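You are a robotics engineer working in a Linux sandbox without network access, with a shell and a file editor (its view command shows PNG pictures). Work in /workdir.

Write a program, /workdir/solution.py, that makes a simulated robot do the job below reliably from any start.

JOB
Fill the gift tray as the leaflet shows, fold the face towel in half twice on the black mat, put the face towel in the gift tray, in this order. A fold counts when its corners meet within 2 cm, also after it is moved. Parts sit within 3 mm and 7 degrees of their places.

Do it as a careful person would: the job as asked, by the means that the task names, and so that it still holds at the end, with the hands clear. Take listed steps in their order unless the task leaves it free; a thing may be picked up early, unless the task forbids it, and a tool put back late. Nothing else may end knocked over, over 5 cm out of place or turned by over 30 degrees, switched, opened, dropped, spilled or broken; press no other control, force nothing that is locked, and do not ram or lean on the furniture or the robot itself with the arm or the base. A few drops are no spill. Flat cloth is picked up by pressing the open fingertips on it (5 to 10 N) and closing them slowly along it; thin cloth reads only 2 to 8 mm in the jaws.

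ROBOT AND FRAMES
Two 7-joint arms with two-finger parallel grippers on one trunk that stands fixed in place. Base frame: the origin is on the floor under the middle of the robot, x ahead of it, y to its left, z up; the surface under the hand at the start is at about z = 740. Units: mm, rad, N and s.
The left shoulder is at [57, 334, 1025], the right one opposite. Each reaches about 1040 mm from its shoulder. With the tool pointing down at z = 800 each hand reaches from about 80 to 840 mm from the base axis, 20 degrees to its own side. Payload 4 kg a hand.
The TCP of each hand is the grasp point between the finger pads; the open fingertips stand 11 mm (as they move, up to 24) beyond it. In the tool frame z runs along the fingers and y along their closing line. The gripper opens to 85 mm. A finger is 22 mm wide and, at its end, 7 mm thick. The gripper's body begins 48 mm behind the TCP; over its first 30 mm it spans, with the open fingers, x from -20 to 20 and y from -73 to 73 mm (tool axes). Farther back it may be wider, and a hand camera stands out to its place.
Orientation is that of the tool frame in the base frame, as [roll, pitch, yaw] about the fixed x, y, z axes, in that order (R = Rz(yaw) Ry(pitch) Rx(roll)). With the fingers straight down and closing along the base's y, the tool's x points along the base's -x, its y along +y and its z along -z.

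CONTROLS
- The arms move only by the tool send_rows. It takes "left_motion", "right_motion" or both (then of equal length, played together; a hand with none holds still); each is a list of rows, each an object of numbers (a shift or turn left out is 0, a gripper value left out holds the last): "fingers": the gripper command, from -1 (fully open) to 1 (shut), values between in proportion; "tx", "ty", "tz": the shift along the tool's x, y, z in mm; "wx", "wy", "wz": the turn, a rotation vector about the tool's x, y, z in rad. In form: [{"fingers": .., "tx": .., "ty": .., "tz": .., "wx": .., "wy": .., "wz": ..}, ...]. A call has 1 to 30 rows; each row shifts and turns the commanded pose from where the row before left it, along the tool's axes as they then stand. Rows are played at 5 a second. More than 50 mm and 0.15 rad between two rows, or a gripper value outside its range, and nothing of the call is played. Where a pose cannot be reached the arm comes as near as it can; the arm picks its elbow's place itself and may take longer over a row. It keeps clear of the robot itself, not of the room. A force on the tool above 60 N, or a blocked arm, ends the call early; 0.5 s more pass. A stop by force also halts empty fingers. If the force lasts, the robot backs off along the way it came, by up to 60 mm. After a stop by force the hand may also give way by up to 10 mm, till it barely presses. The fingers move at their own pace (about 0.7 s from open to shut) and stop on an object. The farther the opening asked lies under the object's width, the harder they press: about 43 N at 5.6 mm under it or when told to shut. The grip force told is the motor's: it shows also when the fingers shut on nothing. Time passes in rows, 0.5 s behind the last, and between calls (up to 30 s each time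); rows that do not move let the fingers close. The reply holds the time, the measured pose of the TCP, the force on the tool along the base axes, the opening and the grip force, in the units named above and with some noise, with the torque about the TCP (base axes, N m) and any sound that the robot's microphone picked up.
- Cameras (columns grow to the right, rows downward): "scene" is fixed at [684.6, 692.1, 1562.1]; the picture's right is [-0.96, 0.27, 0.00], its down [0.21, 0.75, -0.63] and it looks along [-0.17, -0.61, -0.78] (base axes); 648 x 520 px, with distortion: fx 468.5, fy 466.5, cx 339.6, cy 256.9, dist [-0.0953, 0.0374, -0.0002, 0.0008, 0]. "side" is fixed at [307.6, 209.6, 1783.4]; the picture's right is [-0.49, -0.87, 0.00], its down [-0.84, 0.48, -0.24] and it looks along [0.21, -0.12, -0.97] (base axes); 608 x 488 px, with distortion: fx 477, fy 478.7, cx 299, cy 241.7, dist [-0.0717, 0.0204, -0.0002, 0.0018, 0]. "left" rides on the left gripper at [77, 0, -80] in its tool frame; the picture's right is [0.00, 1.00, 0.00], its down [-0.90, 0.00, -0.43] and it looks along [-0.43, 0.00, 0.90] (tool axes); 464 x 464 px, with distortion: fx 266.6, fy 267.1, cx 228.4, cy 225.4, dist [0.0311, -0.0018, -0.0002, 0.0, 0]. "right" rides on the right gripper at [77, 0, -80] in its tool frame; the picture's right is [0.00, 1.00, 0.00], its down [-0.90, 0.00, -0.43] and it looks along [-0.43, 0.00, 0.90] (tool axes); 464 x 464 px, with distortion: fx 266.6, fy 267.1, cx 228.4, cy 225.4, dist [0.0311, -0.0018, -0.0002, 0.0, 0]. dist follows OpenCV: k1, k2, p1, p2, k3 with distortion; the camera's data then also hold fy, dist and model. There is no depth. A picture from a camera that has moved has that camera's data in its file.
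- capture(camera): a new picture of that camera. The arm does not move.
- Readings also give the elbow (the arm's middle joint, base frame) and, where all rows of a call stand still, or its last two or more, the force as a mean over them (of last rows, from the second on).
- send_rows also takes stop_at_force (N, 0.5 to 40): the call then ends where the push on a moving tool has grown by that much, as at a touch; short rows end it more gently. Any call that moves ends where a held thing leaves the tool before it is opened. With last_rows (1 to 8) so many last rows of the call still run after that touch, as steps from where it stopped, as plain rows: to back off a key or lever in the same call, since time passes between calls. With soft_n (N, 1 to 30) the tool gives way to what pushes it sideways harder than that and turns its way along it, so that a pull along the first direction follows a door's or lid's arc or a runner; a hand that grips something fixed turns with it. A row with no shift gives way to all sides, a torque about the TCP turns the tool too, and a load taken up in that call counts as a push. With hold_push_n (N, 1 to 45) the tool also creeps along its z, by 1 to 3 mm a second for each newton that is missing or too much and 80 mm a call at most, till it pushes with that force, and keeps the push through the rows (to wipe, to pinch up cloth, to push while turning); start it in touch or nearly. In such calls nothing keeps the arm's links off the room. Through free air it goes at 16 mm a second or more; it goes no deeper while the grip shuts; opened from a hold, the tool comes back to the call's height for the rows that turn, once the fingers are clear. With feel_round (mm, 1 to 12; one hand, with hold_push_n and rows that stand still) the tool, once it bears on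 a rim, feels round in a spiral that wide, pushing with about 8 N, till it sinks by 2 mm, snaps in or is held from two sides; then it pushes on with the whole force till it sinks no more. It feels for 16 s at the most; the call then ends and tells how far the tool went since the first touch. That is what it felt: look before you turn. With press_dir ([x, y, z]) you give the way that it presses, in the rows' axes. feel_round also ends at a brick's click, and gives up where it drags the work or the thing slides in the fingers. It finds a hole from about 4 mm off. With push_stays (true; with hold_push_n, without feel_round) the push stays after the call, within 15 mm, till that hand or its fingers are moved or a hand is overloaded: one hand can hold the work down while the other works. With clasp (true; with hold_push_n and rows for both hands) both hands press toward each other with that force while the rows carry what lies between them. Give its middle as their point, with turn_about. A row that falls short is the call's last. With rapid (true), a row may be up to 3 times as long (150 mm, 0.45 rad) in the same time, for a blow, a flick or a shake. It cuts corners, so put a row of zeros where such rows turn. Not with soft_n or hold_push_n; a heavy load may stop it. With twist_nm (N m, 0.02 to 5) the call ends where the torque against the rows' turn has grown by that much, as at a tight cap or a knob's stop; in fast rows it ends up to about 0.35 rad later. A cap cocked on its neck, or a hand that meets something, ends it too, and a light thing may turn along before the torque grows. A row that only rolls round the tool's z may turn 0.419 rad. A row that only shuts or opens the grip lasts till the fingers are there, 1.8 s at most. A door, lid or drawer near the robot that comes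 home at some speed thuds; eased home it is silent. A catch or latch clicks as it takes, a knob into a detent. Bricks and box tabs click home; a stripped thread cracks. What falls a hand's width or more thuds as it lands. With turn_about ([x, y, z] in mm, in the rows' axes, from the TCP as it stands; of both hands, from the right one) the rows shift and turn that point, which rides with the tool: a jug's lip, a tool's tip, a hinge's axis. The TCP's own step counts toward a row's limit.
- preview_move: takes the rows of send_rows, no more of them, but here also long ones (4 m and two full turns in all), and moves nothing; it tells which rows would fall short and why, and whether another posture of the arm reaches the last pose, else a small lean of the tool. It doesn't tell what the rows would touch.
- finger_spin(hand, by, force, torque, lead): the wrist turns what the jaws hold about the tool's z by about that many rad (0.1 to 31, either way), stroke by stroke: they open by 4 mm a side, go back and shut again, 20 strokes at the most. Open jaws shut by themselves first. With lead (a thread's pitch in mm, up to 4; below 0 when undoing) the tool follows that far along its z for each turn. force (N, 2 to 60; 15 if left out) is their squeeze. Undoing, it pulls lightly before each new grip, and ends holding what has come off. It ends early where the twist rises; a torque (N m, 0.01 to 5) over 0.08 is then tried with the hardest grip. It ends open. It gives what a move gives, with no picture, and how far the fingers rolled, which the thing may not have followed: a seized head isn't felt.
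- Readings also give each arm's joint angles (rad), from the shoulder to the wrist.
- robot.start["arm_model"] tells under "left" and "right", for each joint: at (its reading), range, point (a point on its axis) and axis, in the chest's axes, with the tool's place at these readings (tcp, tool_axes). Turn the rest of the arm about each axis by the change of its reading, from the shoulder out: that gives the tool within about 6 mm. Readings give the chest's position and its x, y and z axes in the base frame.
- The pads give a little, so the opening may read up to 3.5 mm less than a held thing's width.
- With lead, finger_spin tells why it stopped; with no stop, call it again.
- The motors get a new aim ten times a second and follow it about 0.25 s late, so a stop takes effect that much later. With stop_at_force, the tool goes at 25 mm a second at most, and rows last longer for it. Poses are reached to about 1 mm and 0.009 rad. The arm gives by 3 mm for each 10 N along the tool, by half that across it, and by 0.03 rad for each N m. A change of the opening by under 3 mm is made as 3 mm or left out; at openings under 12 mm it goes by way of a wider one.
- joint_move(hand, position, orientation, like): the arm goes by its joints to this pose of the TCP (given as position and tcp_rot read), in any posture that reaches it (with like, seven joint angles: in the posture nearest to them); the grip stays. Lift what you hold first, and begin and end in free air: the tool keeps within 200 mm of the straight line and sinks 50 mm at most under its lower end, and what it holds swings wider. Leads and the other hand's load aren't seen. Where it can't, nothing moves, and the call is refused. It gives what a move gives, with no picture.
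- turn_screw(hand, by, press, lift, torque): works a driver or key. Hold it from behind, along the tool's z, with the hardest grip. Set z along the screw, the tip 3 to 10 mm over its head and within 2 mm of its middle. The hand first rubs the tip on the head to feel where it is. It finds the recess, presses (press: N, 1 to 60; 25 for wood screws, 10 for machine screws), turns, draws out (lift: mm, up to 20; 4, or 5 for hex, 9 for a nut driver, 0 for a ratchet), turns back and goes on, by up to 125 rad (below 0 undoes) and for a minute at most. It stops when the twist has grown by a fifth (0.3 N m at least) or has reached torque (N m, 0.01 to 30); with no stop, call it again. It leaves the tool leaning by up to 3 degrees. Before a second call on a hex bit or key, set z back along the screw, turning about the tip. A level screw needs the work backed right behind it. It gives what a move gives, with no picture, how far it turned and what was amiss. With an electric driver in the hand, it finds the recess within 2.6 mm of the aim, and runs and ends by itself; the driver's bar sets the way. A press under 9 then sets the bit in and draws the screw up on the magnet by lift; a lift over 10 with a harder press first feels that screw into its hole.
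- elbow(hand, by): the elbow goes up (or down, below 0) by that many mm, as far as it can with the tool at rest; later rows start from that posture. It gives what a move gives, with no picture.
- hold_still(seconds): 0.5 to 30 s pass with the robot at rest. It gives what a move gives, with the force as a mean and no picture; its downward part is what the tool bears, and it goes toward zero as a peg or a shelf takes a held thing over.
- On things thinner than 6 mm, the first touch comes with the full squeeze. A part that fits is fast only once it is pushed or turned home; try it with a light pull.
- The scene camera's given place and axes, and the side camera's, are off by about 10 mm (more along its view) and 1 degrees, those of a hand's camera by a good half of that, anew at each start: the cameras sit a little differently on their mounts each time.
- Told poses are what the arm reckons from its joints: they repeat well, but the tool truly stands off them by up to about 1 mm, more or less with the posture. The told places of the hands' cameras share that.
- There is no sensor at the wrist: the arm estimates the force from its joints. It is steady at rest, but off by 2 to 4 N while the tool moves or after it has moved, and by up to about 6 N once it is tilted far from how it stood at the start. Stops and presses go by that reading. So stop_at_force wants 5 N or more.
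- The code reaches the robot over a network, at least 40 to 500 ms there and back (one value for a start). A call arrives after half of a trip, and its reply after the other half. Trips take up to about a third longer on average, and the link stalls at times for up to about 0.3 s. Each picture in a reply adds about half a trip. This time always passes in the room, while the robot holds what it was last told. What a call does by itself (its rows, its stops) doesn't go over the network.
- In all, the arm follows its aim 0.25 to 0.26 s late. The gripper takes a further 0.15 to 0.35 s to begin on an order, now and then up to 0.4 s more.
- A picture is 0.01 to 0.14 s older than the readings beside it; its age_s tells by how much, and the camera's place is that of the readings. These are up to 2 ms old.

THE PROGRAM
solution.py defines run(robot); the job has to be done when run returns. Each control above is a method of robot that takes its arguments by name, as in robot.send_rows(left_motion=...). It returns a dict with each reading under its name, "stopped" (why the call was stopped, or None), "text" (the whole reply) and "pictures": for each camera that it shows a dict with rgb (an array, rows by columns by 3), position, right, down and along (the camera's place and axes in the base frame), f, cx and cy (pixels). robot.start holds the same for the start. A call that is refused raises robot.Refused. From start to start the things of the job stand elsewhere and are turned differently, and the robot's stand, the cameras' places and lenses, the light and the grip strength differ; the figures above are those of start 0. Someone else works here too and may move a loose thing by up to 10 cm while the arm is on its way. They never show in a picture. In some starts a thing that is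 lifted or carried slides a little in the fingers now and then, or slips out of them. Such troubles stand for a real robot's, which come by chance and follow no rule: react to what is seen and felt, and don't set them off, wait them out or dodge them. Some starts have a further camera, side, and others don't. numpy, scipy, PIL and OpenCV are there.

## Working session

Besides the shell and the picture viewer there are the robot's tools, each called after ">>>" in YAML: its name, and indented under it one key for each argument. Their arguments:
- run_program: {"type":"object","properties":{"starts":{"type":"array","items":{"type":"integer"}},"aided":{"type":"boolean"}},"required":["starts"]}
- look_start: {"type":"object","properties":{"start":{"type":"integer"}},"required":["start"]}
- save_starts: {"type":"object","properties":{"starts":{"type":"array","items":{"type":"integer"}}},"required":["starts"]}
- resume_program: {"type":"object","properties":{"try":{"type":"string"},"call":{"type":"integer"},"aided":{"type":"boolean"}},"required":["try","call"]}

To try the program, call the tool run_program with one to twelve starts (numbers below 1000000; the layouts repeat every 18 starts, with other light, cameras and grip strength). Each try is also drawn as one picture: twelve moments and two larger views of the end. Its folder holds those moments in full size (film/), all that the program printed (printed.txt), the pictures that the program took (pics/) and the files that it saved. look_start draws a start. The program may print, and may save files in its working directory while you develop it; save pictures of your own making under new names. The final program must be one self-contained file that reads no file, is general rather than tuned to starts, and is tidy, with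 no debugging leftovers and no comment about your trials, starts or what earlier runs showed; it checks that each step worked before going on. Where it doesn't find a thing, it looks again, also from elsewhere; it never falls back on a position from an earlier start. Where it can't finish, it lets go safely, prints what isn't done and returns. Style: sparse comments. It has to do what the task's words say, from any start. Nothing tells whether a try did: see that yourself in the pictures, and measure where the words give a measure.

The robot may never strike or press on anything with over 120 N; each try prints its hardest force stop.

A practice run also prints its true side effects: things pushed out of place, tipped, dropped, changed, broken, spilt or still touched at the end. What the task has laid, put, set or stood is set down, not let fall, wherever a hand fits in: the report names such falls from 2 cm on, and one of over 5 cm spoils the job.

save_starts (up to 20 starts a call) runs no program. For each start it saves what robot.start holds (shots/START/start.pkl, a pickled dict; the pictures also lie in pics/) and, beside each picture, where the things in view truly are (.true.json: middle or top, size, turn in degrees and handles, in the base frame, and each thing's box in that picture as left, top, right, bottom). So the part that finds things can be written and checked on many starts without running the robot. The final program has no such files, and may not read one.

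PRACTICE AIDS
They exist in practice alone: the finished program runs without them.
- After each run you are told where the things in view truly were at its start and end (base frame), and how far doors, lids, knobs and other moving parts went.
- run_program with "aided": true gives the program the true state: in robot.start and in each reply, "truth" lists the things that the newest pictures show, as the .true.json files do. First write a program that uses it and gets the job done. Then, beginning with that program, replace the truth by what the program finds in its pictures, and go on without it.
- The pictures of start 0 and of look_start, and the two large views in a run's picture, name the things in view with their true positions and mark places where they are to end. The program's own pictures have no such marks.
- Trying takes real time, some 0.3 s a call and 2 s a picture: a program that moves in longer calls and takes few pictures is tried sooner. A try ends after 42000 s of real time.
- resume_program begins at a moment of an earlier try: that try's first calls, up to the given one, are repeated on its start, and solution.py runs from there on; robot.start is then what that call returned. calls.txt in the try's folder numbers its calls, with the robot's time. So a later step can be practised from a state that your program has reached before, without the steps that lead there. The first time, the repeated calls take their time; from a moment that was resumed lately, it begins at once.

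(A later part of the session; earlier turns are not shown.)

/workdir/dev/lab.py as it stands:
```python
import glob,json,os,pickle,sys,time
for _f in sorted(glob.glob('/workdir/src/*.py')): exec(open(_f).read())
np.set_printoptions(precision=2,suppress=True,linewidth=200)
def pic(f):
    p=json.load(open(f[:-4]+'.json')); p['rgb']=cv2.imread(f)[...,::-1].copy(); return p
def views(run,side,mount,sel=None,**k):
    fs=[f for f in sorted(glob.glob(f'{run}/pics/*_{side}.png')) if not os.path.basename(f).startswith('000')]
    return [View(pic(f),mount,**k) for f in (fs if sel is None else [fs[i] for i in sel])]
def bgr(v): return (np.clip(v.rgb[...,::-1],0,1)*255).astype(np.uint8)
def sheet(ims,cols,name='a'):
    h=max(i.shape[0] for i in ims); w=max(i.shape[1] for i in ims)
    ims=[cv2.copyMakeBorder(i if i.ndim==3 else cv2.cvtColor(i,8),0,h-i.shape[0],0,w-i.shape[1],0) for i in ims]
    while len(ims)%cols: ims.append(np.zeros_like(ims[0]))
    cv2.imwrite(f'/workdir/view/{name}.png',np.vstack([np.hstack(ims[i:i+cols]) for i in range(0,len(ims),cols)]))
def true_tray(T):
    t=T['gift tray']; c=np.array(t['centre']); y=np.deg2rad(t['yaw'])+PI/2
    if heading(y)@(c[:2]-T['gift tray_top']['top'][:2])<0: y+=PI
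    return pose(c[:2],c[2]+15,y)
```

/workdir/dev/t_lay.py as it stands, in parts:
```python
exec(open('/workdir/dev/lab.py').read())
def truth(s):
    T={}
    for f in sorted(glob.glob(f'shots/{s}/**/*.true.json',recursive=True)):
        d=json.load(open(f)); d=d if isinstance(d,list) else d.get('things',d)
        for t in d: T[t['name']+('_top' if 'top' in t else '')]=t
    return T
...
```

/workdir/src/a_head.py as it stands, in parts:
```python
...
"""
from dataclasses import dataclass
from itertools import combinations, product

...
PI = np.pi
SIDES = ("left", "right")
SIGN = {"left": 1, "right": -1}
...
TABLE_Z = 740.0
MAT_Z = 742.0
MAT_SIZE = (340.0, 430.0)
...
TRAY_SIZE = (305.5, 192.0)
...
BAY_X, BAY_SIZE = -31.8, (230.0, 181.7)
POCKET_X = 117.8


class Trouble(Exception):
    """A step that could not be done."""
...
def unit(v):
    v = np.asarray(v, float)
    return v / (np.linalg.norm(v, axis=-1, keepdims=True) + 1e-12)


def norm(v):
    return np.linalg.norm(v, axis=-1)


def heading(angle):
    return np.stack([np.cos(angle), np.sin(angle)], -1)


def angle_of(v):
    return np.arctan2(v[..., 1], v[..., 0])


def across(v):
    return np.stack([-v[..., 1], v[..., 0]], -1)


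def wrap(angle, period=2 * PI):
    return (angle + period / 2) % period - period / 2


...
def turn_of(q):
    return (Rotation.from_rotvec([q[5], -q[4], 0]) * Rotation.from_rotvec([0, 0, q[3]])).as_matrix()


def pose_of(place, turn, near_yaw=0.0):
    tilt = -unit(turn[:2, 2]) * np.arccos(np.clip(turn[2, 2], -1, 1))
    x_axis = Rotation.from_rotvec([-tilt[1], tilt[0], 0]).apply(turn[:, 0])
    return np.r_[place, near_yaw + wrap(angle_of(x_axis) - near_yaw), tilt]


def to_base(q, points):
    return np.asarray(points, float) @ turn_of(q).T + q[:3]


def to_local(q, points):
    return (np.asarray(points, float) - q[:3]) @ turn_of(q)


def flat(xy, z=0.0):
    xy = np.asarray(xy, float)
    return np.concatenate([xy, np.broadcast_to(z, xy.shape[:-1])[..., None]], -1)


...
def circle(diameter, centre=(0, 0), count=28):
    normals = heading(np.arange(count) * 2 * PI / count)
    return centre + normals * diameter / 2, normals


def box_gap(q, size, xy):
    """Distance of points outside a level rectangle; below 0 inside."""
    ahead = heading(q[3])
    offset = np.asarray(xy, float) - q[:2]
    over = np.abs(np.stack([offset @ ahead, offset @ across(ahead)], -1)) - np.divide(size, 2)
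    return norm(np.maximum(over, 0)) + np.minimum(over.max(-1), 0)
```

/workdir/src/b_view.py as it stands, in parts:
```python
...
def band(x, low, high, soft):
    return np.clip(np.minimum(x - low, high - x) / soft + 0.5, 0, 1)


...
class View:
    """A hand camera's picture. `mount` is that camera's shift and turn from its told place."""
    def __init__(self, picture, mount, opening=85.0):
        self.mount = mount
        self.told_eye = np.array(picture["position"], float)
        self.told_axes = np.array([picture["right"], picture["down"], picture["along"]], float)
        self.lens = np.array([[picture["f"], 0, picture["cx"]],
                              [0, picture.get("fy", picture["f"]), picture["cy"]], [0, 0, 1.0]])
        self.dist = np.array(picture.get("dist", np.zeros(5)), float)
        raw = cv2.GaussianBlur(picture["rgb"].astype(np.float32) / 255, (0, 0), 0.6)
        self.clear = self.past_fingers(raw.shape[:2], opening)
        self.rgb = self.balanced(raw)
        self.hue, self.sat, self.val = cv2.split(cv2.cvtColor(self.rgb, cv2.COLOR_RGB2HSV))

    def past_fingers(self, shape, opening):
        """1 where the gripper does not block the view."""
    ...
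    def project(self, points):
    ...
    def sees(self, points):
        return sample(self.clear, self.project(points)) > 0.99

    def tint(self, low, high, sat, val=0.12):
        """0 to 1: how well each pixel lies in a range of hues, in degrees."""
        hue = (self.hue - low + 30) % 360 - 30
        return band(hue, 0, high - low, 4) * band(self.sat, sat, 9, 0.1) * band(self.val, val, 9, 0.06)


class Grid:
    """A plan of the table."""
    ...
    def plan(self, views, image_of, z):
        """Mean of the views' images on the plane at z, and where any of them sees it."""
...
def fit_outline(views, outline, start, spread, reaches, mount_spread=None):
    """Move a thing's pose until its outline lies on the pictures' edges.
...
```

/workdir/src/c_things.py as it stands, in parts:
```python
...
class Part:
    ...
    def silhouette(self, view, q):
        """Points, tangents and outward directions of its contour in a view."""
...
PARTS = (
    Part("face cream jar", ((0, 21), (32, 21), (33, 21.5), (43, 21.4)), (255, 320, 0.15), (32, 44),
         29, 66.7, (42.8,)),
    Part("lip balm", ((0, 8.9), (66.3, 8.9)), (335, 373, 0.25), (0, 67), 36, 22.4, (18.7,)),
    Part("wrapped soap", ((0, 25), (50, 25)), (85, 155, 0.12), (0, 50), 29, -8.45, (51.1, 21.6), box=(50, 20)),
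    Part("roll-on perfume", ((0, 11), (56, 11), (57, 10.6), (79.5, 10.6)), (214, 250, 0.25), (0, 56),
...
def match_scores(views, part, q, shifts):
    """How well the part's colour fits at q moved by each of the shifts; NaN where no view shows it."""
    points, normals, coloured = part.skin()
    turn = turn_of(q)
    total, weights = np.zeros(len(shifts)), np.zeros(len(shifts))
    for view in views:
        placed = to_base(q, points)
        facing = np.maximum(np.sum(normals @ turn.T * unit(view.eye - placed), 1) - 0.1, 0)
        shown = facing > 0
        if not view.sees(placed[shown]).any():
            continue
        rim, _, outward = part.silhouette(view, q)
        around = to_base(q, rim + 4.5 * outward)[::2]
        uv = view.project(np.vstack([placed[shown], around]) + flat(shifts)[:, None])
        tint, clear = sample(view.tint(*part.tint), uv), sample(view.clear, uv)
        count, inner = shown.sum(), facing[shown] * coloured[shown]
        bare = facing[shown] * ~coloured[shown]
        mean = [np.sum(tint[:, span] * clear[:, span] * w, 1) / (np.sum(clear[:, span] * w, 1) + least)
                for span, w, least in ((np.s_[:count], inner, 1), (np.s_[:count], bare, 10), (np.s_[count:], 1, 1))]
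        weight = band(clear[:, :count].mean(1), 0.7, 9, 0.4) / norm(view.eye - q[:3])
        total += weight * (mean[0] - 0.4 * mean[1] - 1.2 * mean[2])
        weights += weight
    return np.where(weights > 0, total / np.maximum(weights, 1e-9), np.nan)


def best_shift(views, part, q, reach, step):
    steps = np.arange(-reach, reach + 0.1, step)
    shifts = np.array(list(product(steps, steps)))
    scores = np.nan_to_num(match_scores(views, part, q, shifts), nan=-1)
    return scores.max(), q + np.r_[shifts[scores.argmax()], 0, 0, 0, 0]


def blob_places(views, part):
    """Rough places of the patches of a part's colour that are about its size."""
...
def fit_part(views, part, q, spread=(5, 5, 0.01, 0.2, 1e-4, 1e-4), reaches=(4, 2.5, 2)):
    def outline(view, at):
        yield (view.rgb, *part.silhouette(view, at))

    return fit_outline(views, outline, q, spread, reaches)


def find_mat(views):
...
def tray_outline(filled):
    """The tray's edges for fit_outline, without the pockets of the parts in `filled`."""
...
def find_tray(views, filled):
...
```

View /workdir/view/a.png

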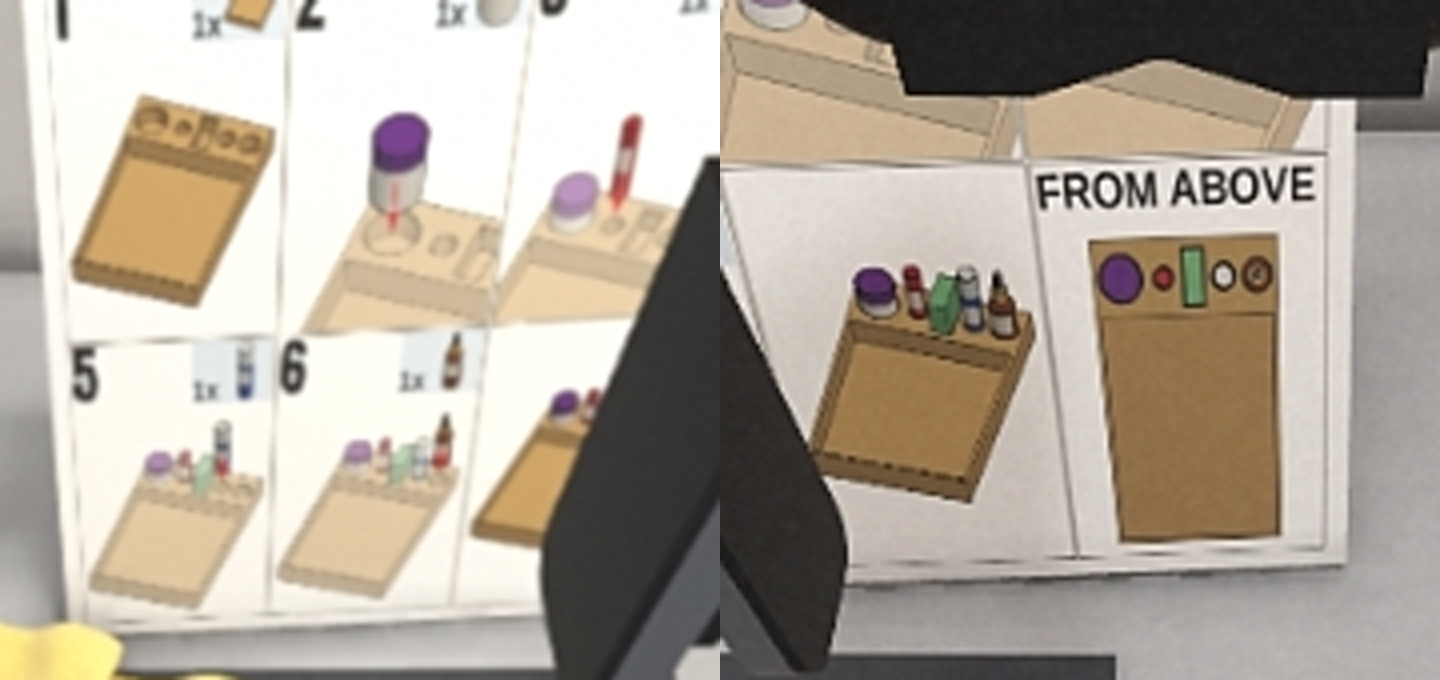

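```bash
cd /workdir && cat > src/d_hands.py <<'E'


# ---------------------------------------------------------------- hands

# A hand's pose has z pointing back along the tool, the jaws closing along y and the camera towards -x.
TOOL_AXES = np.diag([-1.0, 1.0, -1.0])
ROW_KEYS = ("tx", "ty", "tz", "wx", "wy", "wz")
WRIST_LENGTH, REACH = 309.5, 720.0
WRIST_TURN = (-0.05, 5.55)
OPEN = 85.0


class Slip(Trouble):
    """The held thing has left the fingers."""


def shoulder(side):
    return np.array([60.0, 330.0 * SIGN[side], 1025.0])


def azimuth(side, place):
    return angle_of(np.asarray(place)[:2] - shoulder(side)[:2])


def stretch(side, q):
    return norm(to_base(q, (0, 0, WRIST_LENGTH)) - shoulder(side))


def leaned(side, q):
    """The pose, leaned outwards as far as it takes to reach it."""
    q = np.array(q, float)
    while stretch(side, q) > REACH and norm(q[4:]) < 1.1:
        q[4:] += 0.01 * heading(azimuth(side, q))
    return q


def wrist_yaws(side, place, yaw, period=2 * PI):
    """The yaws equal to this one that the wrist can take up at that place."""
    low, high = WRIST_TURN
    start = azimuth(side, place)
    return start + SIGN[side] * np.arange((SIGN[side] * (yaw - start) - low) % period + low, high, period)


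def nearest_yaw(side, place, yaw):
    start = azimuth(side, place)
    return start + SIGN[side] * np.clip(SIGN[side] * (yaw - start), *WRIST_TURN)


def raised(q, by):
    return q + [0, 0, by, 0, 0, 0]


def at_height(q, z):
    return raised(q, z - q[2])


def tip_length(opening):
    """How far the fingertips stand beyond the TCP."""
    return np.sqrt(57.15 ** 2 - (opening / 2 - 5) ** 2) - 33.15


def gripper_points(opening):
    half, tip = opening / 2, tip_length(opening)
    slices = [(-tip, 11, half + 7), (15 - tip, 11, half + 10), (35 - tip, 12, half + 16), (30, 18, half / 2 + 44)]
    points = [(x * a, y * b, z) for z, x, outer in slices for y in (half, outer) for a in (-1, 0, 1) for b in (-1, 1)]
    points += product((-22, 22), (-70, -45, -20, 0, 20, 45, 70), (48, 75))
    points += product((-100, -77, -55), (-22, 0, 22), (58, 100))
    return np.vstack([points] + [flat(circle(width, count=12)[0], z) for width, z in ((100, 85), (110, 130), (170, 180))])


class Hands:
    def __init__(self, robot):
        self.robot, self.readings = robot, robot.start
        self.mount = {side: np.zeros(6) for side in SIDES}

    def read(self, side, name):
        return np.array(self.readings[f"{side}_{name}"], float)

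    def width(self, side):
        return float(self.read(side, "grip_width"))

    def pose(self, side):
        place = self.read(side, "position")
        turn = Rotation.from_euler("xyz", self.read(side, "tcp_rot")).as_matrix() @ TOOL_AXES
        roll = 2.9 - self.read(side, "joint angles")[6]
        return pose_of(place, turn, azimuth(side, place) + SIGN[side] * roll)

    def rows(self, side, path, widths):
        rows = []
        for before, after in zip([self.pose(side)] + path, path):
            axes = turn_of(before) @ TOOL_AXES
            turn = Rotation.from_matrix(axes.T @ turn_of(after) @ TOOL_AXES).as_rotvec()
            rows.append(dict(zip(ROW_KEYS, np.r_[(after[:3] - before[:3]) @ axes, turn].tolist())))
        if widths is not None:
            for row, width in zip(rows, np.broadcast_to(widths, len(rows))):
                row["fingers"] = float(np.clip(1 - 2 * width / OPEN, -1, 1))
        return rows

    def play(self, paths, widths=None, **options):
        """Follow lists of poses together. True if a touch ended the move."""
        count = max(map(len, paths.values()))
        paths = {side: list(path) + [path[-1]] * (count - len(path)) for side, path in paths.items()}
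        rows = {side: self.rows(side, path, (widths or {}).get(side)) for side, path in paths.items()}
        for first in range(0, count, 30):
            motions = {f"{side}_motion": rows[side][first:first + 30] for side in paths}
            self.readings = self.robot.send_rows(**motions, **options)
            log_call(self, paths, min(first + 30, count) - 1, options)  #D
            stopped = self.readings["stopped"]
            if stopped and "left the tool" in stopped:
                raise Slip("it slipped out of the fingers")
            if stopped and "stop_at_force" in options:
                return True
            if stopped and "feel_round" not in options:
                raise Trouble(stopped)
            for side, path in paths.items():
                miss = norm(self.pose(side)[:3] - path[min(first + 30, count) - 1][:3])
                if miss > 15 and "hold_push_n" not in options:
                    raise Trouble(f"the {side} hand fell short of its aim")
        return False

    def path(self, side, stops, step):
        poses = [self.pose(side)]
        for stop in np.reshape(stops, (-1, 6)):
            start, gap = poses[-1], leaned(side, stop) - poses[-1]
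            count = int(max(norm(gap[:3]) / step, (abs(gap[3]) + norm(gap[4:])) / 0.135)) + 1
            poses += [start + gap * k / count for k in range(1, count + 1)]
        return poses[1:] + poses[-1:]

    def move(self, goals, widths=None, step=42.0, **options):
        """Go in straight lines through each hand's poses."""
        return self.play({side: self.path(side, stops, step) for side, stops in goals.items()}, widths, **options)

    def travel(self, goals, height, widths=None):
        """Go to each hand's goal, no lower than `height` on the way across."""
        routes = {}
        for side, goal in goals.items():
            here = self.pose(side)
            routes[side] = [at_height(q, height) for q in (here, goal) if q[2] < height - 2] + [goal]
            if here[2] >= height - 2 > goal[2] - 2:
                routes[side] = [at_height(goal, height), goal]
        self.move(routes, widths)

    def settle(self, side, goal):
        for _ in range(3):
            miss = goal - self.pose(side)
            if norm(miss[:3]) < 0.25 and norm(miss[3:]) < 0.004:
                break
            self.move({side: goal}, step=15)

    def grip(self, widths, count=1, **options):
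        ramps = {side: np.linspace(self.width(side), width, count + 1)[1:] for side, width in widths.items()}
        self.play({side: [self.pose(side)] * count for side in widths}, ramps, **options)

    def look(self, side):
        reply = self.robot.capture(camera=side)
        log_capture(self, side, reply)  #D
        return View(reply["pictures"][side], self.mount[side], self.width(side))
E
cat > src/e_room.py <<'E'


# ---------------------------------------------------------------- the table

HIGH_Z = 1060.0     # clear of everything on the table
OVER_Z = 915.0      # clear of everything in the work area
# The work area, from the middle of the mat. The leaflet leans back behind it.
AREA_FRONT, AREA_BACK, AREA_LEFT, AREA_RIGHT = -230.0, 205.0, 375.0, -520.0
LEAFLET_LEFT = 220.0
TOWEL_TINT = (39, 68, 0.22, 0.25)


class Table:
    """What is known of the things on the table, and the looking that keeps it up to date."""

    def __init__(self, hands):
        self.hands = hands
        self.mat = self.tray = None
        self.places = {}
        self.filled = []
        self.cloth = np.zeros((0, 2))

    def outlook(self, side, xy, z=HIGH_Z, yaw=0.0, back=0.0):
        yaw = nearest_yaw(side, xy, yaw)
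        return pose(np.asarray(xy) - back * heading(yaw), z, yaw)

    def look_from(self, goals, height=HIGH_Z):
        self.hands.travel(goals, height, dict.fromkeys(goals, OPEN))
        return {side: self.hands.look(side) for side in goals}

    def survey(self):
        """Find the mat and the tray, and by their edges how the cameras sit on the hands."""
        views = {side: [] for side in SIDES}
        for x, y in ((430, 215), (520, 170), (330, 280), (500, 330)):
            goals = {side: self.outlook(side, (x, y * SIGN[side]), 1130) for side in SIDES}
            for side, view in self.look_from(goals).items():
                views[side].append(view)
            self.mat = find_mat(views["left"] + views["right"])
            self.tray = find_tray(views["right"], self.filled)
            if self.mat is not None and self.tray is not None:
                break
        else:
            raise Trouble("the mat or the tray is not to be seen")
        return self.calibrate()

    def calibrate(self):
        mount_spread = (6, 6, 6, 0.012, 0.012, 0.012)
        for _ in range(3):
            views = {side: [] for side in SIDES}
            pockets = to_base(self.tray, (POCKET_X - 40, 0, 0))[:2]
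            turns = azimuth("right", pockets) - np.array([0.1, 1.6, 3.1, 4.6])
            rounds = zip(((-60, 230), (60, 200), (0, 200), (150, 230)), (0, PI / 2, PI, 0.6), turns, (990, 930, 990, 930))
            for offset, left_yaw, right_yaw, z in rounds:
                goals = {"left": self.outlook("left", self.mat[:2] + offset, HIGH_Z, left_yaw),
                         "right": self.safe_outlook("right", pockets, z, right_yaw)}
                for side, view in self.look_from(goals, OVER_Z).items():
                    views[side].append(view)
            self.hands.mount["left"][:] = self.hands.mount["right"][:] = 0
            self.mat, _ = fit_outline(views["left"], mat_outline, self.mat, (10, 10, 0.1, 0.05, 1e-4, 1e-4),
                                      (10, 6, 4, 2, 2), mount_spread)
            self.tray, share = fit_outline(views["right"], tray_outline(self.filled), self.tray,
                                           (10, 10, 1.5, 0.05, 0.01, 0.01), (12, 8, 5, 3, 2, 2), mount_spread)
            log("calibrated", self.mat, self.tray, share, _, self.hands.mount)  #D
            if share > 0.7:
                return views["left"]
            self.hands.mount["right"][:] = 0
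            self.find_tray_again()
        raise Trouble("the tray cannot be measured")

    def safe_outlook(self, side, xy, z, yaw, back=0.0):
        """An outlook, lifted until the hand is clear of what stands round the work area."""
        q = self.outlook(side, xy, z, yaw, back)
        while q[2] < HIGH_Z and self.border_gap(to_base(leaned(side, q), gripper_points(OPEN))).min() < 15:
            q = raised(q, 20)
        return q

    def find_tray_again(self):
        for shift in ((0, 0), (-60, 80), (60, -80)):
            view = self.look_from({"right": self.outlook("right", self.tray[:2] + shift, 1100, back=40)})["right"]
            if self.follow_tray([view]):
                return
        raise Trouble("the tray is not to be seen")

    def follow_tray(self, views):
        """Bring the tray's pose up to date from these views. False if they do not show it."""
        outline = tray_outline(self.filled)
        tray, share = fit_outline(views, outline, self.tray, (3, 3, 0.05, 0.02, 2e-4, 2e-4), (5, 3, 2))
        if share < 0.6 and (tray := find_tray(views, self.filled)) is not None:
            tray, share = fit_outline(views, outline, tray, (3, 3, 0.7, 0.02, 0.005, 0.005), (3, 2, 2))
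        log("tray", tray, share)  #D
        if share >= 0.6:
            self.tray = tray
        return share >= 0.6

    def pocket(self, part):
        """The pose of a part in its pocket."""
        return np.r_[to_base(self.tray, (POCKET_X, part.pocket_y, -POCKET_DEPTH)), self.tray[3:]]

    def floor_at(self, xy):
        if box_gap(self.tray, TRAY_SIZE, xy) < 0:
            return self.tray[2] - BAY_DEPTH * (to_local(self.tray, flat(xy))[0] < BAY_X + BAY_SIZE[0] / 2)
        return MAT_Z if box_gap(self.mat, MAT_SIZE, xy) < 0 else TABLE_Z

    def border_gap(self, points, thing=None):
        """Distance of points from what stands round the work area, which widens to take in a thing."""
        x, y, z = np.moveaxis(points - np.r_[self.mat[:2], TABLE_Z], -1, 0)
        back, left, edge = AREA_BACK, AREA_LEFT, LEAFLET_LEFT
        if thing is not None:
            tx, ty = thing[:2] - self.mat[:2]
            left = max(left, ty + 40)
            back = max(back, tx + 22) if ty < edge - 20 else back
        leaflet = np.maximum.reduce([0.9 * (back + 0.48 * z - x), y - edge, z - 275])
        return np.minimum.reduce([leaflet, np.maximum(left - y, z - 160), np.maximum(y - AREA_RIGHT, z - 90)])

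    def gap(self, points, part=None):
        """Distance of points from everything but the table and that part."""
        gaps = [self.border_gap(points, self.places.get(part)),
                np.maximum(box_gap(self.tray, TRAY_SIZE, points[:, :2]), points[:, 2] - self.tray[2])]
        gaps += [other.gap(q, points) for other, q in self.places.items() if other is not part]
        if len(self.cloth):
            beside = norm(points[:, None, :2] - self.cloth).min(1)
            gaps.append(np.maximum(beside + 4, points[:, 2] - TABLE_Z - 45))
        return np.min(gaps, 0)

    def mark_cloth(self, views):
        grid = Grid(self.mat[:2] - 330, self.mat[:2] + 330, 6)
        yellow, _ = grid.plan(views, lambda view: view.tint(*TOWEL_TINT), TABLE_Z + 10)
        mask = cv2.morphologyEx((yellow > 0.4).astype(np.uint8), cv2.MORPH_OPEN, np.ones((3, 3)))
        mask[box_gap(self.tray, TRAY_SIZE, grid.xy) < 15] = 0
        self.cloth = grid.xy[::2, ::2][mask[::2, ::2] > 0]

    def spot_part(self, views, part):
        """The best (score, pose) of a part in these views."""
        seeds = blob_places(views, part)
        seeds = [xy for xy in seeds if AREA_FRONT - 10 < xy[0] - self.mat[0] < 420
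                 and AREA_RIGHT < xy[1] - self.mat[1] < 450][:8]
        if part in self.places:
            seeds.append(self.places[part][:2])
        yaws = np.arange(0, PI, PI / 8) if part.box else [0.0]
        found = [best_shift(views, part, pose(xy, self.floor_at(xy), yaw), 15, 3) for xy in seeds for yaw in yaws]
        return max(found, key=lambda item: item[0], default=(0.0, None))

    def spot_parts(self, views):
        for part in PARTS:
            if part in self.filled:
                self.places[part] = self.pocket(part)
                continue
            score, q = self.spot_part(views, part)
            log("spot", part.name, score, q, error(part, q))  #D
            if score > 0.3:
                self.places[part] = q

    def refresh(self):
        """Look over the whole work area again."""
        goals = {"left": self.outlook("left", self.mat[:2] + (-70, 190), 1080),
                 "right": self.outlook("right", (self.tray[0] - 50, min(self.tray[1], self.mat[1] - 230)), HIGH_Z)}
        views = self.look_from(goals, OVER_Z)
        if not self.follow_tray([views["right"]]):
            self.find_tray_again()
        self.mark_cloth(views.values())
        return list(views.values())
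E
cat > src/f_fill.py <<'E'


# ---------------------------------------------------------------- filling the tray

CARRY_Z = 840.0     # of a carried part's foot


@dataclass(frozen=True)
class Grip:
    """How a part is held: the hand's pose, its lean about the closing line and its height up the part."""
    side: str
    hand: np.ndarray
    lean: float
    height: float
    width: float


def hand_at(place, yaw, lean):
    return np.r_[place, yaw, lean * heading(yaw)]


class Filler:
    def __init__(self, table):
        self.table, self.hands = table, table.hands

    def fill(self):
        for part in PARTS:
            for _ in range(8):
                try:
                    if self.advance(part):
                        break
                except Trouble as trouble:
                    print(f"{part.name}: {trouble}; trying again")
                    self.let_go()
            else:
                raise Trouble(f"the {part.name} is not in its pocket")

    def let_go(self):
        for side in SIDES:
            here = self.hands.pose(side)
            self.hands.move({side: at_height(here, max(here[2], OVER_Z))})

    def advance(self, part):
        """Take a part one step nearer to its pocket. True once it sits there."""
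        table = self.table
        table.spot_parts(table.refresh())
        if part not in table.places:
            raise Trouble("it is not to be seen")
        grip = self.grip_for_pocket(part)
        if grip is None:
            self.relay(part)
            grip = self.grip_for_pocket(part)
        return grip is not None and self.insert(part, grip)

    def cost(self, side, hand, opening, part):
        """How awkward a hand's pose is; infinite where it cannot be taken up."""
        if stretch(side, hand) > REACH:
            return np.inf
        gap = self.table.gap(to_base(hand, gripper_points(opening)), part).min()
        roll = SIGN[side] * (hand[3] - azimuth(side, hand))
        return np.inf if gap < 2 else 120 / min(gap, 25) + 25 * norm(hand[4:]) + 0.6 * abs(roll - 1.2)

    def grips(self, side, part, leans, tips):
        """(cost, grip) of the ways to take a part with the fingertips that high up it."""
        q = self.table.places[part]
        ways = [(q[3] + PI / 2, PI, part.box[0]), (q[3], PI, part.box[1])] if part.box else [(0.0, PI / 12, 2 * part.radius)]
        for (yaw, period, width), lean in product(ways, leans):
            height = tips + tip_length(width)
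            for turn in wrist_yaws(side, q, yaw, period):
                hand = hand_at(to_base(q, (0, 0, height)), turn, lean)
                yield self.cost(side, hand, width + 20, part), Grip(side, hand, lean, height, width)

    def grip_for_pocket(self, part):
        """The right hand's grip, if it can take the part straight from above with room to look at it."""
        q = self.table.places[part]
        if stretch("right", pose(q, OVER_Z)) > REACH - 30:
            return None
        options = [(cost, grip) for cost, grip in self.grips("right", part, [0.0], part.hold_from)
                   if not part.box or grip.width == part.box[0]]
        cost, grip = min(options, key=lambda item: item[0], default=(np.inf, None))
        return grip if cost < 20 else None

    def measure(self, part, grip, turns):
        """Look at a part from round about, last along the grip, and return the grip as it then is."""
        table, side, views = self.table, grip.side, []
        before = table.places[part]
        for turn in turns:
            goal = table.safe_outlook(side, before[:2], OVER_Z, grip.hand[3] + turn, back=55)
            self.hands.travel({side: goal}, OVER_Z, {side: OPEN})
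            views.append(self.hands.look(side))
        yaws = before[3] + (np.arange(-0.3, 0.31, 0.1) if part.box else np.zeros(1))
        score, q = max((best_shift(views, part, np.r_[before[:3], yaw, before[4:]], 21, 3) for yaw in yaws),
                       key=lambda item: item[0])
        q[2] = table.floor_at(q[:2])
        log("measure", side, part.name, score, q, error(part, q))  #D
        q, share = fit_part(views, part, best_shift(views, part, q, 3, 1)[1])
        last = best_shift(views[-1:], part, q, 3, 3)[0]
        log("   fit", share, q, error(part, q), "last", last)  #D
        if score < 0.3 or last < 0.2:
            raise Trouble("it is not where it was")
        table.places[part] = q
        hand = hand_at(to_base(q, (0, 0, grip.height)), grip.hand[3] + q[3] - before[3], grip.lean)
        return replace(grip, hand=hand)

    def take(self, part, grip):
        side, hands = grip.side, self.hands
        over = raised(grip.hand, part.height - grip.height + tip_length(grip.width) + 10)
        hands.move({side: [at_height(grip.hand, max(OVER_Z - 20, over[2])), over]}, {side: grip.width + 20})
        if hands.move({side: grip.hand}, step=5, stop_at_force=8):
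            raise Trouble("something is in the fingers' way")
        hands.settle(side, grip.hand)
        hands.grip({side: 0})
        log("   took", hands.width(side), hands.read(side, "grip_force"))  #D
        if abs(hands.width(side) - grip.width + 1.5) > 4.5:
            hands.grip({side: grip.width + 25})
            raise Trouble("the fingers did not close on it")

    def free_spot(self, part):
        """Where to stand a part so that both hands can get at it."""
        table = self.table
        spots = Grid(table.mat[:2] + (-165, -300), table.mat[:2] + (130, 200), 12).xy.reshape(-1, 2)
        spots = spots[np.abs(box_gap(table.mat, MAT_SIZE, spots)) > part.radius + 8]
        room = table.gap(flat(spots, TABLE_Z), part)
        far = np.max([norm(spots - shoulder(side)[:2]) for side in SIDES], 0)
        merit = np.minimum(room, 85) - 0.03 * far - np.maximum(far - 640, 0) + 0.1 * np.minimum(
            spots[:, 0] - table.mat[0] + 100, 0)
        return spots[merit.argmax()]

    def relay(self, part):
        """Stand a part within the right hand's reach."""
        table, hands, side = self.table, self.hands, "left"
        leans = np.arange(-0.6, 0.61, 0.1)
        cost, grip = min(self.grips(side, part, leans, max(20, part.height - 57)), key=lambda item: item[0])
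        log("relay", part.name, cost, grip.hand)  #D
        if cost == np.inf:
            raise Trouble("the hand cannot get at it")
        roll = SIGN[side] * (grip.hand[3] - azimuth(side, grip.hand))
        grip = self.measure(part, grip, (1.2 if roll < 1.3 else -1.2, 0))
        spot = self.free_spot(part)
        place = flat(spot, table.floor_at(spot) + grip.height)
        goal = min((hand_at(place, yaw, grip.lean) for yaw in wrist_yaws(side, spot, grip.hand[3], PI / 12)),
                   key=lambda hand: self.cost(side, hand, grip.width + 20, part) + abs(hand[3] - grip.hand[3]))
        hands.travel({"right": table.outlook("right", (table.tray[0] - 50, min(table.tray[1], spot[1] - 330)))}, OVER_Z)
        self.take(part, grip)
        hands.travel({side: raised(goal, 14)}, CARRY_Z + grip.height)
        hands.move({side: raised(goal, -8)}, step=3, stop_at_force=5)
        log("   down", hands.pose(side) - goal)  #D
        hands.grip({side: grip.width + 20}, 2)
        hands.move({side: at_height(goal, OVER_Z)}, step=25)
        table.places[part] = pose(spot, table.floor_at(spot), table.places[part][3] + goal[3] - grip.hand[3])

    def pocket_yaw(self, part):
        """The hand's yaw over a pocket: jaws across the row, and if it may be, the camera over the empty ones."""
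        pocket = self.table.pocket(part)

        def cost(yaw):
            hand = pose(pocket, pocket[2] + part.hold_from + 22, yaw)
            gap = self.table.border_gap(to_base(hand, gripper_points(50))).min()
            return max(25 - gap, 0) + 5 * (np.cos(yaw - pocket[3] - PI / 2) < 0)

        return min(wrist_yaws("right", pocket, pocket[3] + PI / 2, PI), key=cost)

    def insert(self, part, grip):
        table, hands, side = self.table, self.hands, grip.side
        away = table.outlook("left", (table.mat[0] - 70, max(table.mat[1] + 190, grip.hand[1] + 330)), 1080)
        hands.travel({"left": away}, OVER_Z)
        roll = SIGN[side] * (grip.hand[3] - azimuth(side, grip.hand))
        grip = self.measure(part, grip, (-1.5 if roll < 1.5 else 1.5, 0))
        self.take(part, grip)
        hands.look(side)  #D
        yaw = self.pocket_yaw(part)

        def over_pocket(clearance):
            pocket = table.pocket(part)
            place = to_base(pocket, (0, 0, POCKET_DEPTH + clearance + grip.height))
            return np.r_[place, yaw + wrap(pocket[3] + PI / 2 - yaw, PI), pocket[4:]]

        hands.travel({side: over_pocket(CARRY_Z - table.tray[2])}, CARRY_Z + grip.height)
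        if not table.follow_tray([hands.look(side)]):
            raise Trouble("the tray is not to be seen")
        hands.move({side: over_pocket(10)})
        table.follow_tray([hands.look(side)])
        hands.settle(side, over_pocket(6))
        home = over_pocket(-POCKET_DEPTH)
        hands.move({side: over_pocket(-POCKET_DEPTH - 8)}, step=3, stop_at_force=6)
        log("   in", hands.pose(side) - home, hands.read(side, "ft_force"))  #D
        if hands.pose(side)[2] > home[2] + 12:
            hands.look(side)  #D
            hands.play({side: [hands.pose(side)] * 5}, hold_push_n=8, feel_round=4)
            log("   felt", hands.pose(side) - home, hands.readings["text"][-400:])  #D
            hands.move({side: at_height(hands.pose(side), home[2] - 8)}, step=3, stop_at_force=6)
            log("   in", hands.pose(side) - home, hands.read(side, "ft_force"))  #D
        hands.grip({side: grip.width + 14}, 2)
        hands.move({side: at_height(hands.pose(side), OVER_Z)}, step=25)
        hands.look(side)  #D
        log("   end", error(part, table.pocket(part)))  #D
        table.filled.append(part)
        return True
E
cat > src/z_run.py <<'E'


def run(robot):
    hands = Hands(robot)
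    table = Table(hands)
    table.spot_parts(table.survey())
    Filler(table).fill()
E
cat > dev/debug.py <<'E'

# ---- development logging
import time as _time, json as _json
np.set_printoptions(precision=2, suppress=True, linewidth=250)
_D = {"truth": {}, "t": 0, "n": 0, "f": None, "t0": _time.time()}


def log(*a):
    if _D["f"] is None:
        _D["f"] = open("log.txt", "w") if not _D.get("offline") else __import__("sys").stdout
    print(f"{_D['t']:6.1f}", *[round(float(x), 2) if isinstance(x, (float, np.floating)) else x for x in a], file=_D["f"], flush=True)


def _take_truth(reply):
    _D["t"] = reply.get("t", _D["t"])
    for t in reply.get("truth", []) or []:
        _D["truth"][t["name"] + ("_top" if "top" in t else "")] = t


def log_call(hands, paths, k, options):
    r = hands.readings
    _D["n"] += 1
    _take_truth(r)
    with open("moves.txt", "a") as f:
        for s, p in paths.items():
            print(_D["n"], r["t"], s, hands.pose(s), "miss", hands.pose(s) - p[k], "w", r[s + "_grip_width"], r[s + "_grip_force"], "F", r[s + "_ft_force"], "j7", r[s + "_joint angles"][6], options, (r["stopped"] or "")[:90], file=f)
    if r["stopped"] and "as was asked" not in r["stopped"]:
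        log("STOP", r["stopped"][:200])
    for l in r["text"].split("\n"):
        if any(w in l.lower() for w in ("sound", "thud", "fell short", "short", "click")):
            log("TEXT", l[:250])


def log_capture(hands, side, reply):
    _D["n"] += 1
    _take_truth(reply)
    with open("shots.jsonl", "a") as f:
        print(_json.dumps({"n": _D["n"], "t": _D["t"], "side": side, "mount": hands.mount[side].tolist(), "hand": hands.pose(side).tolist(), "width": hands.width(side), "truth": _D["truth"]}), file=f)


def error(part, q):
    t = _D["truth"].get(part.name)
    if t is None or q is None:
        return ""
    e = to_base(q, (0, 0, part.height / 2)) - t["centre"]
    return f"err {e.round(1)} tilt {t['tilt']}" + (f" dyaw {np.rad2deg(wrap(q[3] - np.deg2rad(t['yaw']) - PI / 2, PI)):.1f}" if part.box else "")


_print = print
def print(*a, **k):
    if "file" not in k:
        log("PRINT", *a)
    _print(*a, **k)
E
cat > dev/mk.sh <<'E'
#!/bin/bash
# mk.sh [extra files]: development build;  mk.sh final: clean build
cd /workdir
if [ "$1" = final ]; then cat src/*.py | grep -v '#D$' > solution.py; else cat src/*.py dev/debug.py "$@" > solution.py; fi
python -m py_compile solution.py && rm -rf __pycache__
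E
python - <<'E'
import re
p='/workdir/src/a_head.py'; s=open(p).read()
s=s.replace("from dataclasses import dataclass\n","from dataclasses import dataclass, replace\n")
s=s.replace("POCKET_X = 117.8\n","BAY_DEPTH = 25.0\nPOCKET_X, POCKET_DEPTH = 117.8, 25.0\n")
open(p,'w').write(s)
p='/workdir/src/b_view.py'; s=open(p).read()
s=s.replace("        return band(hue, 0, high - low, 4) * band(self.sat, sat, 9, 0.1) * band(self.val, val, 9, 0.06)\n","        return band(hue, 0, high - low, 4) * band(self.sat, sat, 9, 0.1) * band(self.val, val, 9, 0.06)\n")
s=s.replace('''        hue = (self.hue - low + 30) % 360 - 30
        return band(hue, 0, high - low, 4) * band(self.sat, sat, 9, 0.1) * band(self.val, val, 9, 0.06)
''','''        key = (low, high, sat, val)
        if key not in self.tints:
            hue = (self.hue - low + 30) % 360 - 30
            self.tints[key] = band(hue, 0, high - low, 4) * band(self.sat, sat, 9, 0.1) * band(self.val, val, 9, 0.06)
        return self.tints[key]
''')
s=s.replace("cv2.COLOR_RGB2HSV))\n","cv2.COLOR_RGB2HSV))\n        self.tints = {}\n",1)
open(p,'w').write(s)
p='/workdir/src/c_things.py'; s=open(p).read()
s=s.replace("weight = band(clear[:, :count].mean(1), 0.7, 9, 0.4) / norm(view.eye - q[:3])","weight = band(clear[:, :count].mean(1), 0.7, 9, 0.4) * inner.sum() ** 2 / norm(view.eye - q[:3])")
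open(p,'w').write(s)
p='/workdir/dev/lab.py'; s=open(p).read()
s=s.replace("np.set_printoptions","exec(open('/workdir/dev/debug.py').read()); _D['offline']=True; print=_print\nnp.set_printoptions",1)
open(p,'w').write(s)
E
dev/mk.sh && python - <<'E'
exec(open('/workdir/dev/lab.py').read())
import os; os.chdir('/workdir')
for run in sorted(glob.glob('runs/006_*')):
    T=json.load(open(run+'/truth.json')); _D['truth']=T; ml=np.zeros(6); mr=np.zeros(6); L=views(run,'left',ml); Rv=views(run,'right',mr)
    tb=Table(None); tb.mat=find_mat([L[0],Rv[0]]); tb.tray=find_tray([Rv[0]],())
    tb.mat,sh=fit_outline([L[i] for i in (1,2,3,4)],mat_outline,tb.mat,[10,10,0.1,0.05,1e-4,1e-4],(10,6,4,2,2),[6,6,6,.012,.012,.012])
    tb.tray,sh2=fit_outline(Rv[1:],tray_outline([]),tb.tray,(10, 10, 1.5, 0.05, 0.01, 0.01), (12, 8, 5, 3, 2, 2),[6,6,6,.012,.012,.012])
    print(run,sh,sh2); t=time.time(); tb.mark_cloth([L[1],Rv[1]]); tb.spot_parts(L[1:5]); print(time.time()-t)
    F=Filler(tb)
    for part in PARTS:
        t=time.time(); c,g=min(F.grips('left',part,np.arange(-.6,.61,.1),max(20,part.height-57)),key=lambda i:i[0]); 
        print('  ',part.name,round(c,1),g.hand,F.free_spot(part),F.pocket_yaw(part).round(2),F.grip_for_pocket(part) is not None,round(time.time()-t,1))
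E
```

```text
runs/006_start0 0.8522727272727273 0.883442265795207
   0.0 spot face cream jar 0.98 [688.58 401.13 740.     0.     0.     0.  ] err [-0.4  0.1 -0.5] tilt 0
   0.0 spot lip balm 0.83 [421.92 386.25 740.     0.     0.     0.  ] err [1.9 0.3 0.1] tilt 0
   0.0 spot wrapped soap 0.97 [486.21 377.88 740.     0.79   0.     0.  ] err [ 0.2 -0.1  0. ] tilt 0 dyaw -5.0
   0.0 spot roll-on perfume 0.72 [838.97 421.62 740.     0.     0.     0.  ] err [ 3.   0.6 -0.2] tilt 0
   0.0 spot serum bottle 0.66 [864.98 308.69 740.     0.     0.     0.  ] err [20.  -2.3 -1. ] tilt 0
0.295245885848999
   face cream jar 4.8 [688.58 401.13 781.57   1.31  -0.    -0.  ] [482.63 105.04] 0.07 False 0.3
   lip balm 5.4 [421.92 386.25 783.87   2.36   0.    -0.  ] [482.63 105.04] 0.07 False 0.4
   wrapped soap 5.4 [486.21 377.88 780.39   2.36   0.    -0.  ] [482.63 105.04] 0.07 False 0.1
   roll-on perfume 46.0 [838.97 421.62 786.18   2.88   0.29  -0.08] [482.63 105.04] 0.07 False 0.1
   serum bottle 14.1 [864.98 308.69 792.29   0.     0.3    0.  ] [482.63 105.04] 0.07 False 0.1
runs/006_start11 0.8839779005524862 0.7722457627118644
   0.0 spot face cream jar 0.97 [739.55 303.75 740.     0.     0.     0.  ] err [-0.4 -0.3 -0.5] tilt 0
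   0.0 spot lip balm 0.91 [389.14 249.85 740.     0.     0.     0.  ] err [-0.9 -2.1  0.1] tilt 0
   0.0 spot wrapped soap 0.96 [474.73 292.58 740.     2.36   0.     0.  ] err [-2.3 -0.4  0. ] tilt 0 dyaw 2.0
   0.0 spot roll-on perfume 0.45 [678.44 286.6  740.     0.     0.     0.  ] err [ 4.4 -0.4 -0.2] tilt 0
   0.0 spot serum bottle 0.59 [644.74 272.08 740.     0.     0.     0.  ] err [22.7  0.1 -1. ] tilt 0
0.2544076442718506
   face cream jar 6.0 [739.55 303.75 781.57   3.14   0.    -0.  ] [457.94   5.29] -3.36 False 0.2
   lip balm 4.9 [389.14 249.85 783.87   1.05  -0.    -0.  ] [457.94   5.29] -3.36 False 0.3
   wrapped soap 5.0 [474.73 292.58 780.39   0.79  -0.    -0.  ] [457.94   5.29] -3.36 False 0.1
   roll-on perfume 13.1 [678.44 286.6  786.18   0.52  -0.09  -0.05] [457.94   5.29] -3.36 False 0.3
   serum bottle 7.7 [644.74 272.08 792.29   0.52  -0.    -0.  ] [457.94   5.29] -3.36 False 0.3
runs/006_start13 0.8839779005524862 0.8433734939759037
   0.0 spot face cream jar 0.97 [534.52 403.29 740.     0.     0.     0.  ] err [ 0.5 -0.7 -0.5] tilt 0
   0.0 spot lip balm 0.91 [736.01 391.58 740.     0.     0.     0.  ] err [2.  0.6 0.1] tilt 0
   0.0 spot wrapped soap 0.97 [683.95 433.96 740.     1.96   0.     0.  ] err [-1.1 -0.   0. ] tilt 0 dyaw 1.5
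   0.0 spot roll-on perfume 0.68 [672.97 365.54 740.     0.     0.     0.  ] err [ 2.  -0.5 -0.2] tilt 0
   0.0 spot serum bottle 0.41 [852.74 418.75 740.     0.     0.     0.  ] err [14.7  5.8 -1. ] tilt 0
0.3270857334136963
   face cream jar 4.8 [534.52 403.29 781.57   1.31  -0.    -0.  ] [458.6   69.84] -2.43 False 0.3
   lip balm 8.5 [736.01 391.58 783.87   0.26  -0.    -0.  ] [458.6   69.84] -2.43 False 0.3
   wrapped soap 7.7 [683.95 433.96 783.78   1.96   0.    -0.  ] [458.6   69.84] -2.43 False 0.1
   roll-on perfume 4.9 [672.97 365.54 786.18   1.05  -0.    -0.  ] [458.6   69.84] -2.43 False 0.3
   serum bottle 58.6 [852.74 418.75 792.29   2.88   0.58  -0.16] [458.6   69.84] -2.43 False 0.1
runs/006_start16 0.8668941979522184 0.829
   0.0 spot face cream jar 0.97 [593.69 322.09 740.     0.     0.     0.  ] err [-0.3  0.1 -0.5] tilt 0
   0.0 spot lip balm 0.91 [833.05 120.39 740.     0.     0.     0.  ] err [ 2.  -0.6  0.1] tilt 0
   0.0 spot wrapped soap 0.95 [457.43 258.19 740.     0.     0.     0.  ] err [-0.6 -1.8  0. ] tilt 0 dyaw -3.0
   0.0 spot roll-on perfume 0.28 [762.51 289.13 740.     0.     0.     0.  ] err [ 4.5 -1.9 -0.2] tilt 0
   0.0 spot serum bottle 0.62 [497.84 312.78 740.     0.     0.     0.  ] err [-13.2   8.8  -1. ] tilt 0
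0.22306442260742188
   face cream jar 5.7 [593.69 322.09 781.57   1.05  -0.    -0.  ] [482.26 -42.45] -4.2 False 0.3
   lip balm 15.8 [833.05 120.39 783.87   0.     0.3    0.  ] [482.26 -42.45] -4.2 False 0.1
   wrapped soap 6.6 [457.43 258.19 780.39   1.57  -0.    -0.  ] [482.26 -42.45] -4.2 False 0.1Traceback (most recent call last):
  File "<stdin>", line 11, in <module>
  File "<string>", line 65, in grips
KeyError: Part(name='roll-on perfume', profile=((0, 11), (56, 11), (57, 10.6), (79.5, 10.6)), tint=(214, 250, 0.25), coloured=(0, 56), hold_from=42, pocket_y=-39.8, pocket=(22.8,), box=None)
```

```bash
cd /workdir && cat > dev/t_crop.py <<'E'
exec(open('/workdir/dev/lab.py').read())
ims=[]
for k in map(int,sys.argv[1].split(',')):
  part=PARTS[k]
  for run in sorted(glob.glob('runs/006_*')):
    T=json.load(open(run+'/truth.json')); ml=np.zeros(6); L=views(run,'left',ml); Rv=views(run,'right',np.zeros(6))
    mat=find_mat([L[0],Rv[0]]); fit_outline([L[i] for i in (1,2,3,4)],mat_outline,mat,[10,10,0.1,0.05,1e-4,1e-4],(10,6,4,2,2),[6,6,6,.012,.012,.012])
    c=np.array(T[part.name]['centre']); q=pose(c[:2],T[part.name]['foot_top_z'][0],np.deg2rad(T[part.name]['yaw'])+PI/2)
    vs=[v for v in L if v.sees(to_base(q,[[0,0,0],[0,0,part.height]])).all()]
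    vs.sort(key=lambda v:-norm(v.project(q[:3])-v.project(q[:3]+[0,0,60])))
    for v in vs[:2]:
        a,b=v.project(q[:3]),v.project(q[:3]+[0,0,part.height]); u=unit(b-a); n=-across(u); S=norm(v.eye-q[:3])/266*0
        k_=266/norm(v.eye-c)*110/300
        M=np.array([[-n[0]*k_,-u[0]*k_,0],[-n[1]*k_,-u[1]*k_,0]]); M[:,2]=(a+b)/2-M[:,:2]@[80,150]
        im=cv2.warpAffine(bgr(v),M,(160,300),flags=cv2.INTER_CUBIC|cv2.WARP_INVERSE_MAP); Mi=cv2.invertAffineTransform(M)
        pts=v.project(to_base(q,part.silhouette(v,q)[0]))@Mi[:,:2].T+Mi[:,2]
        for p in pts: cv2.circle(im,tuple(np.round(p).astype(int)),1,(0,255,0),-1)
        ims.append(im)
sheet(ims,12)
E
python dev/t_crop.py 4,3,1,0
```

```text
(no output)
```

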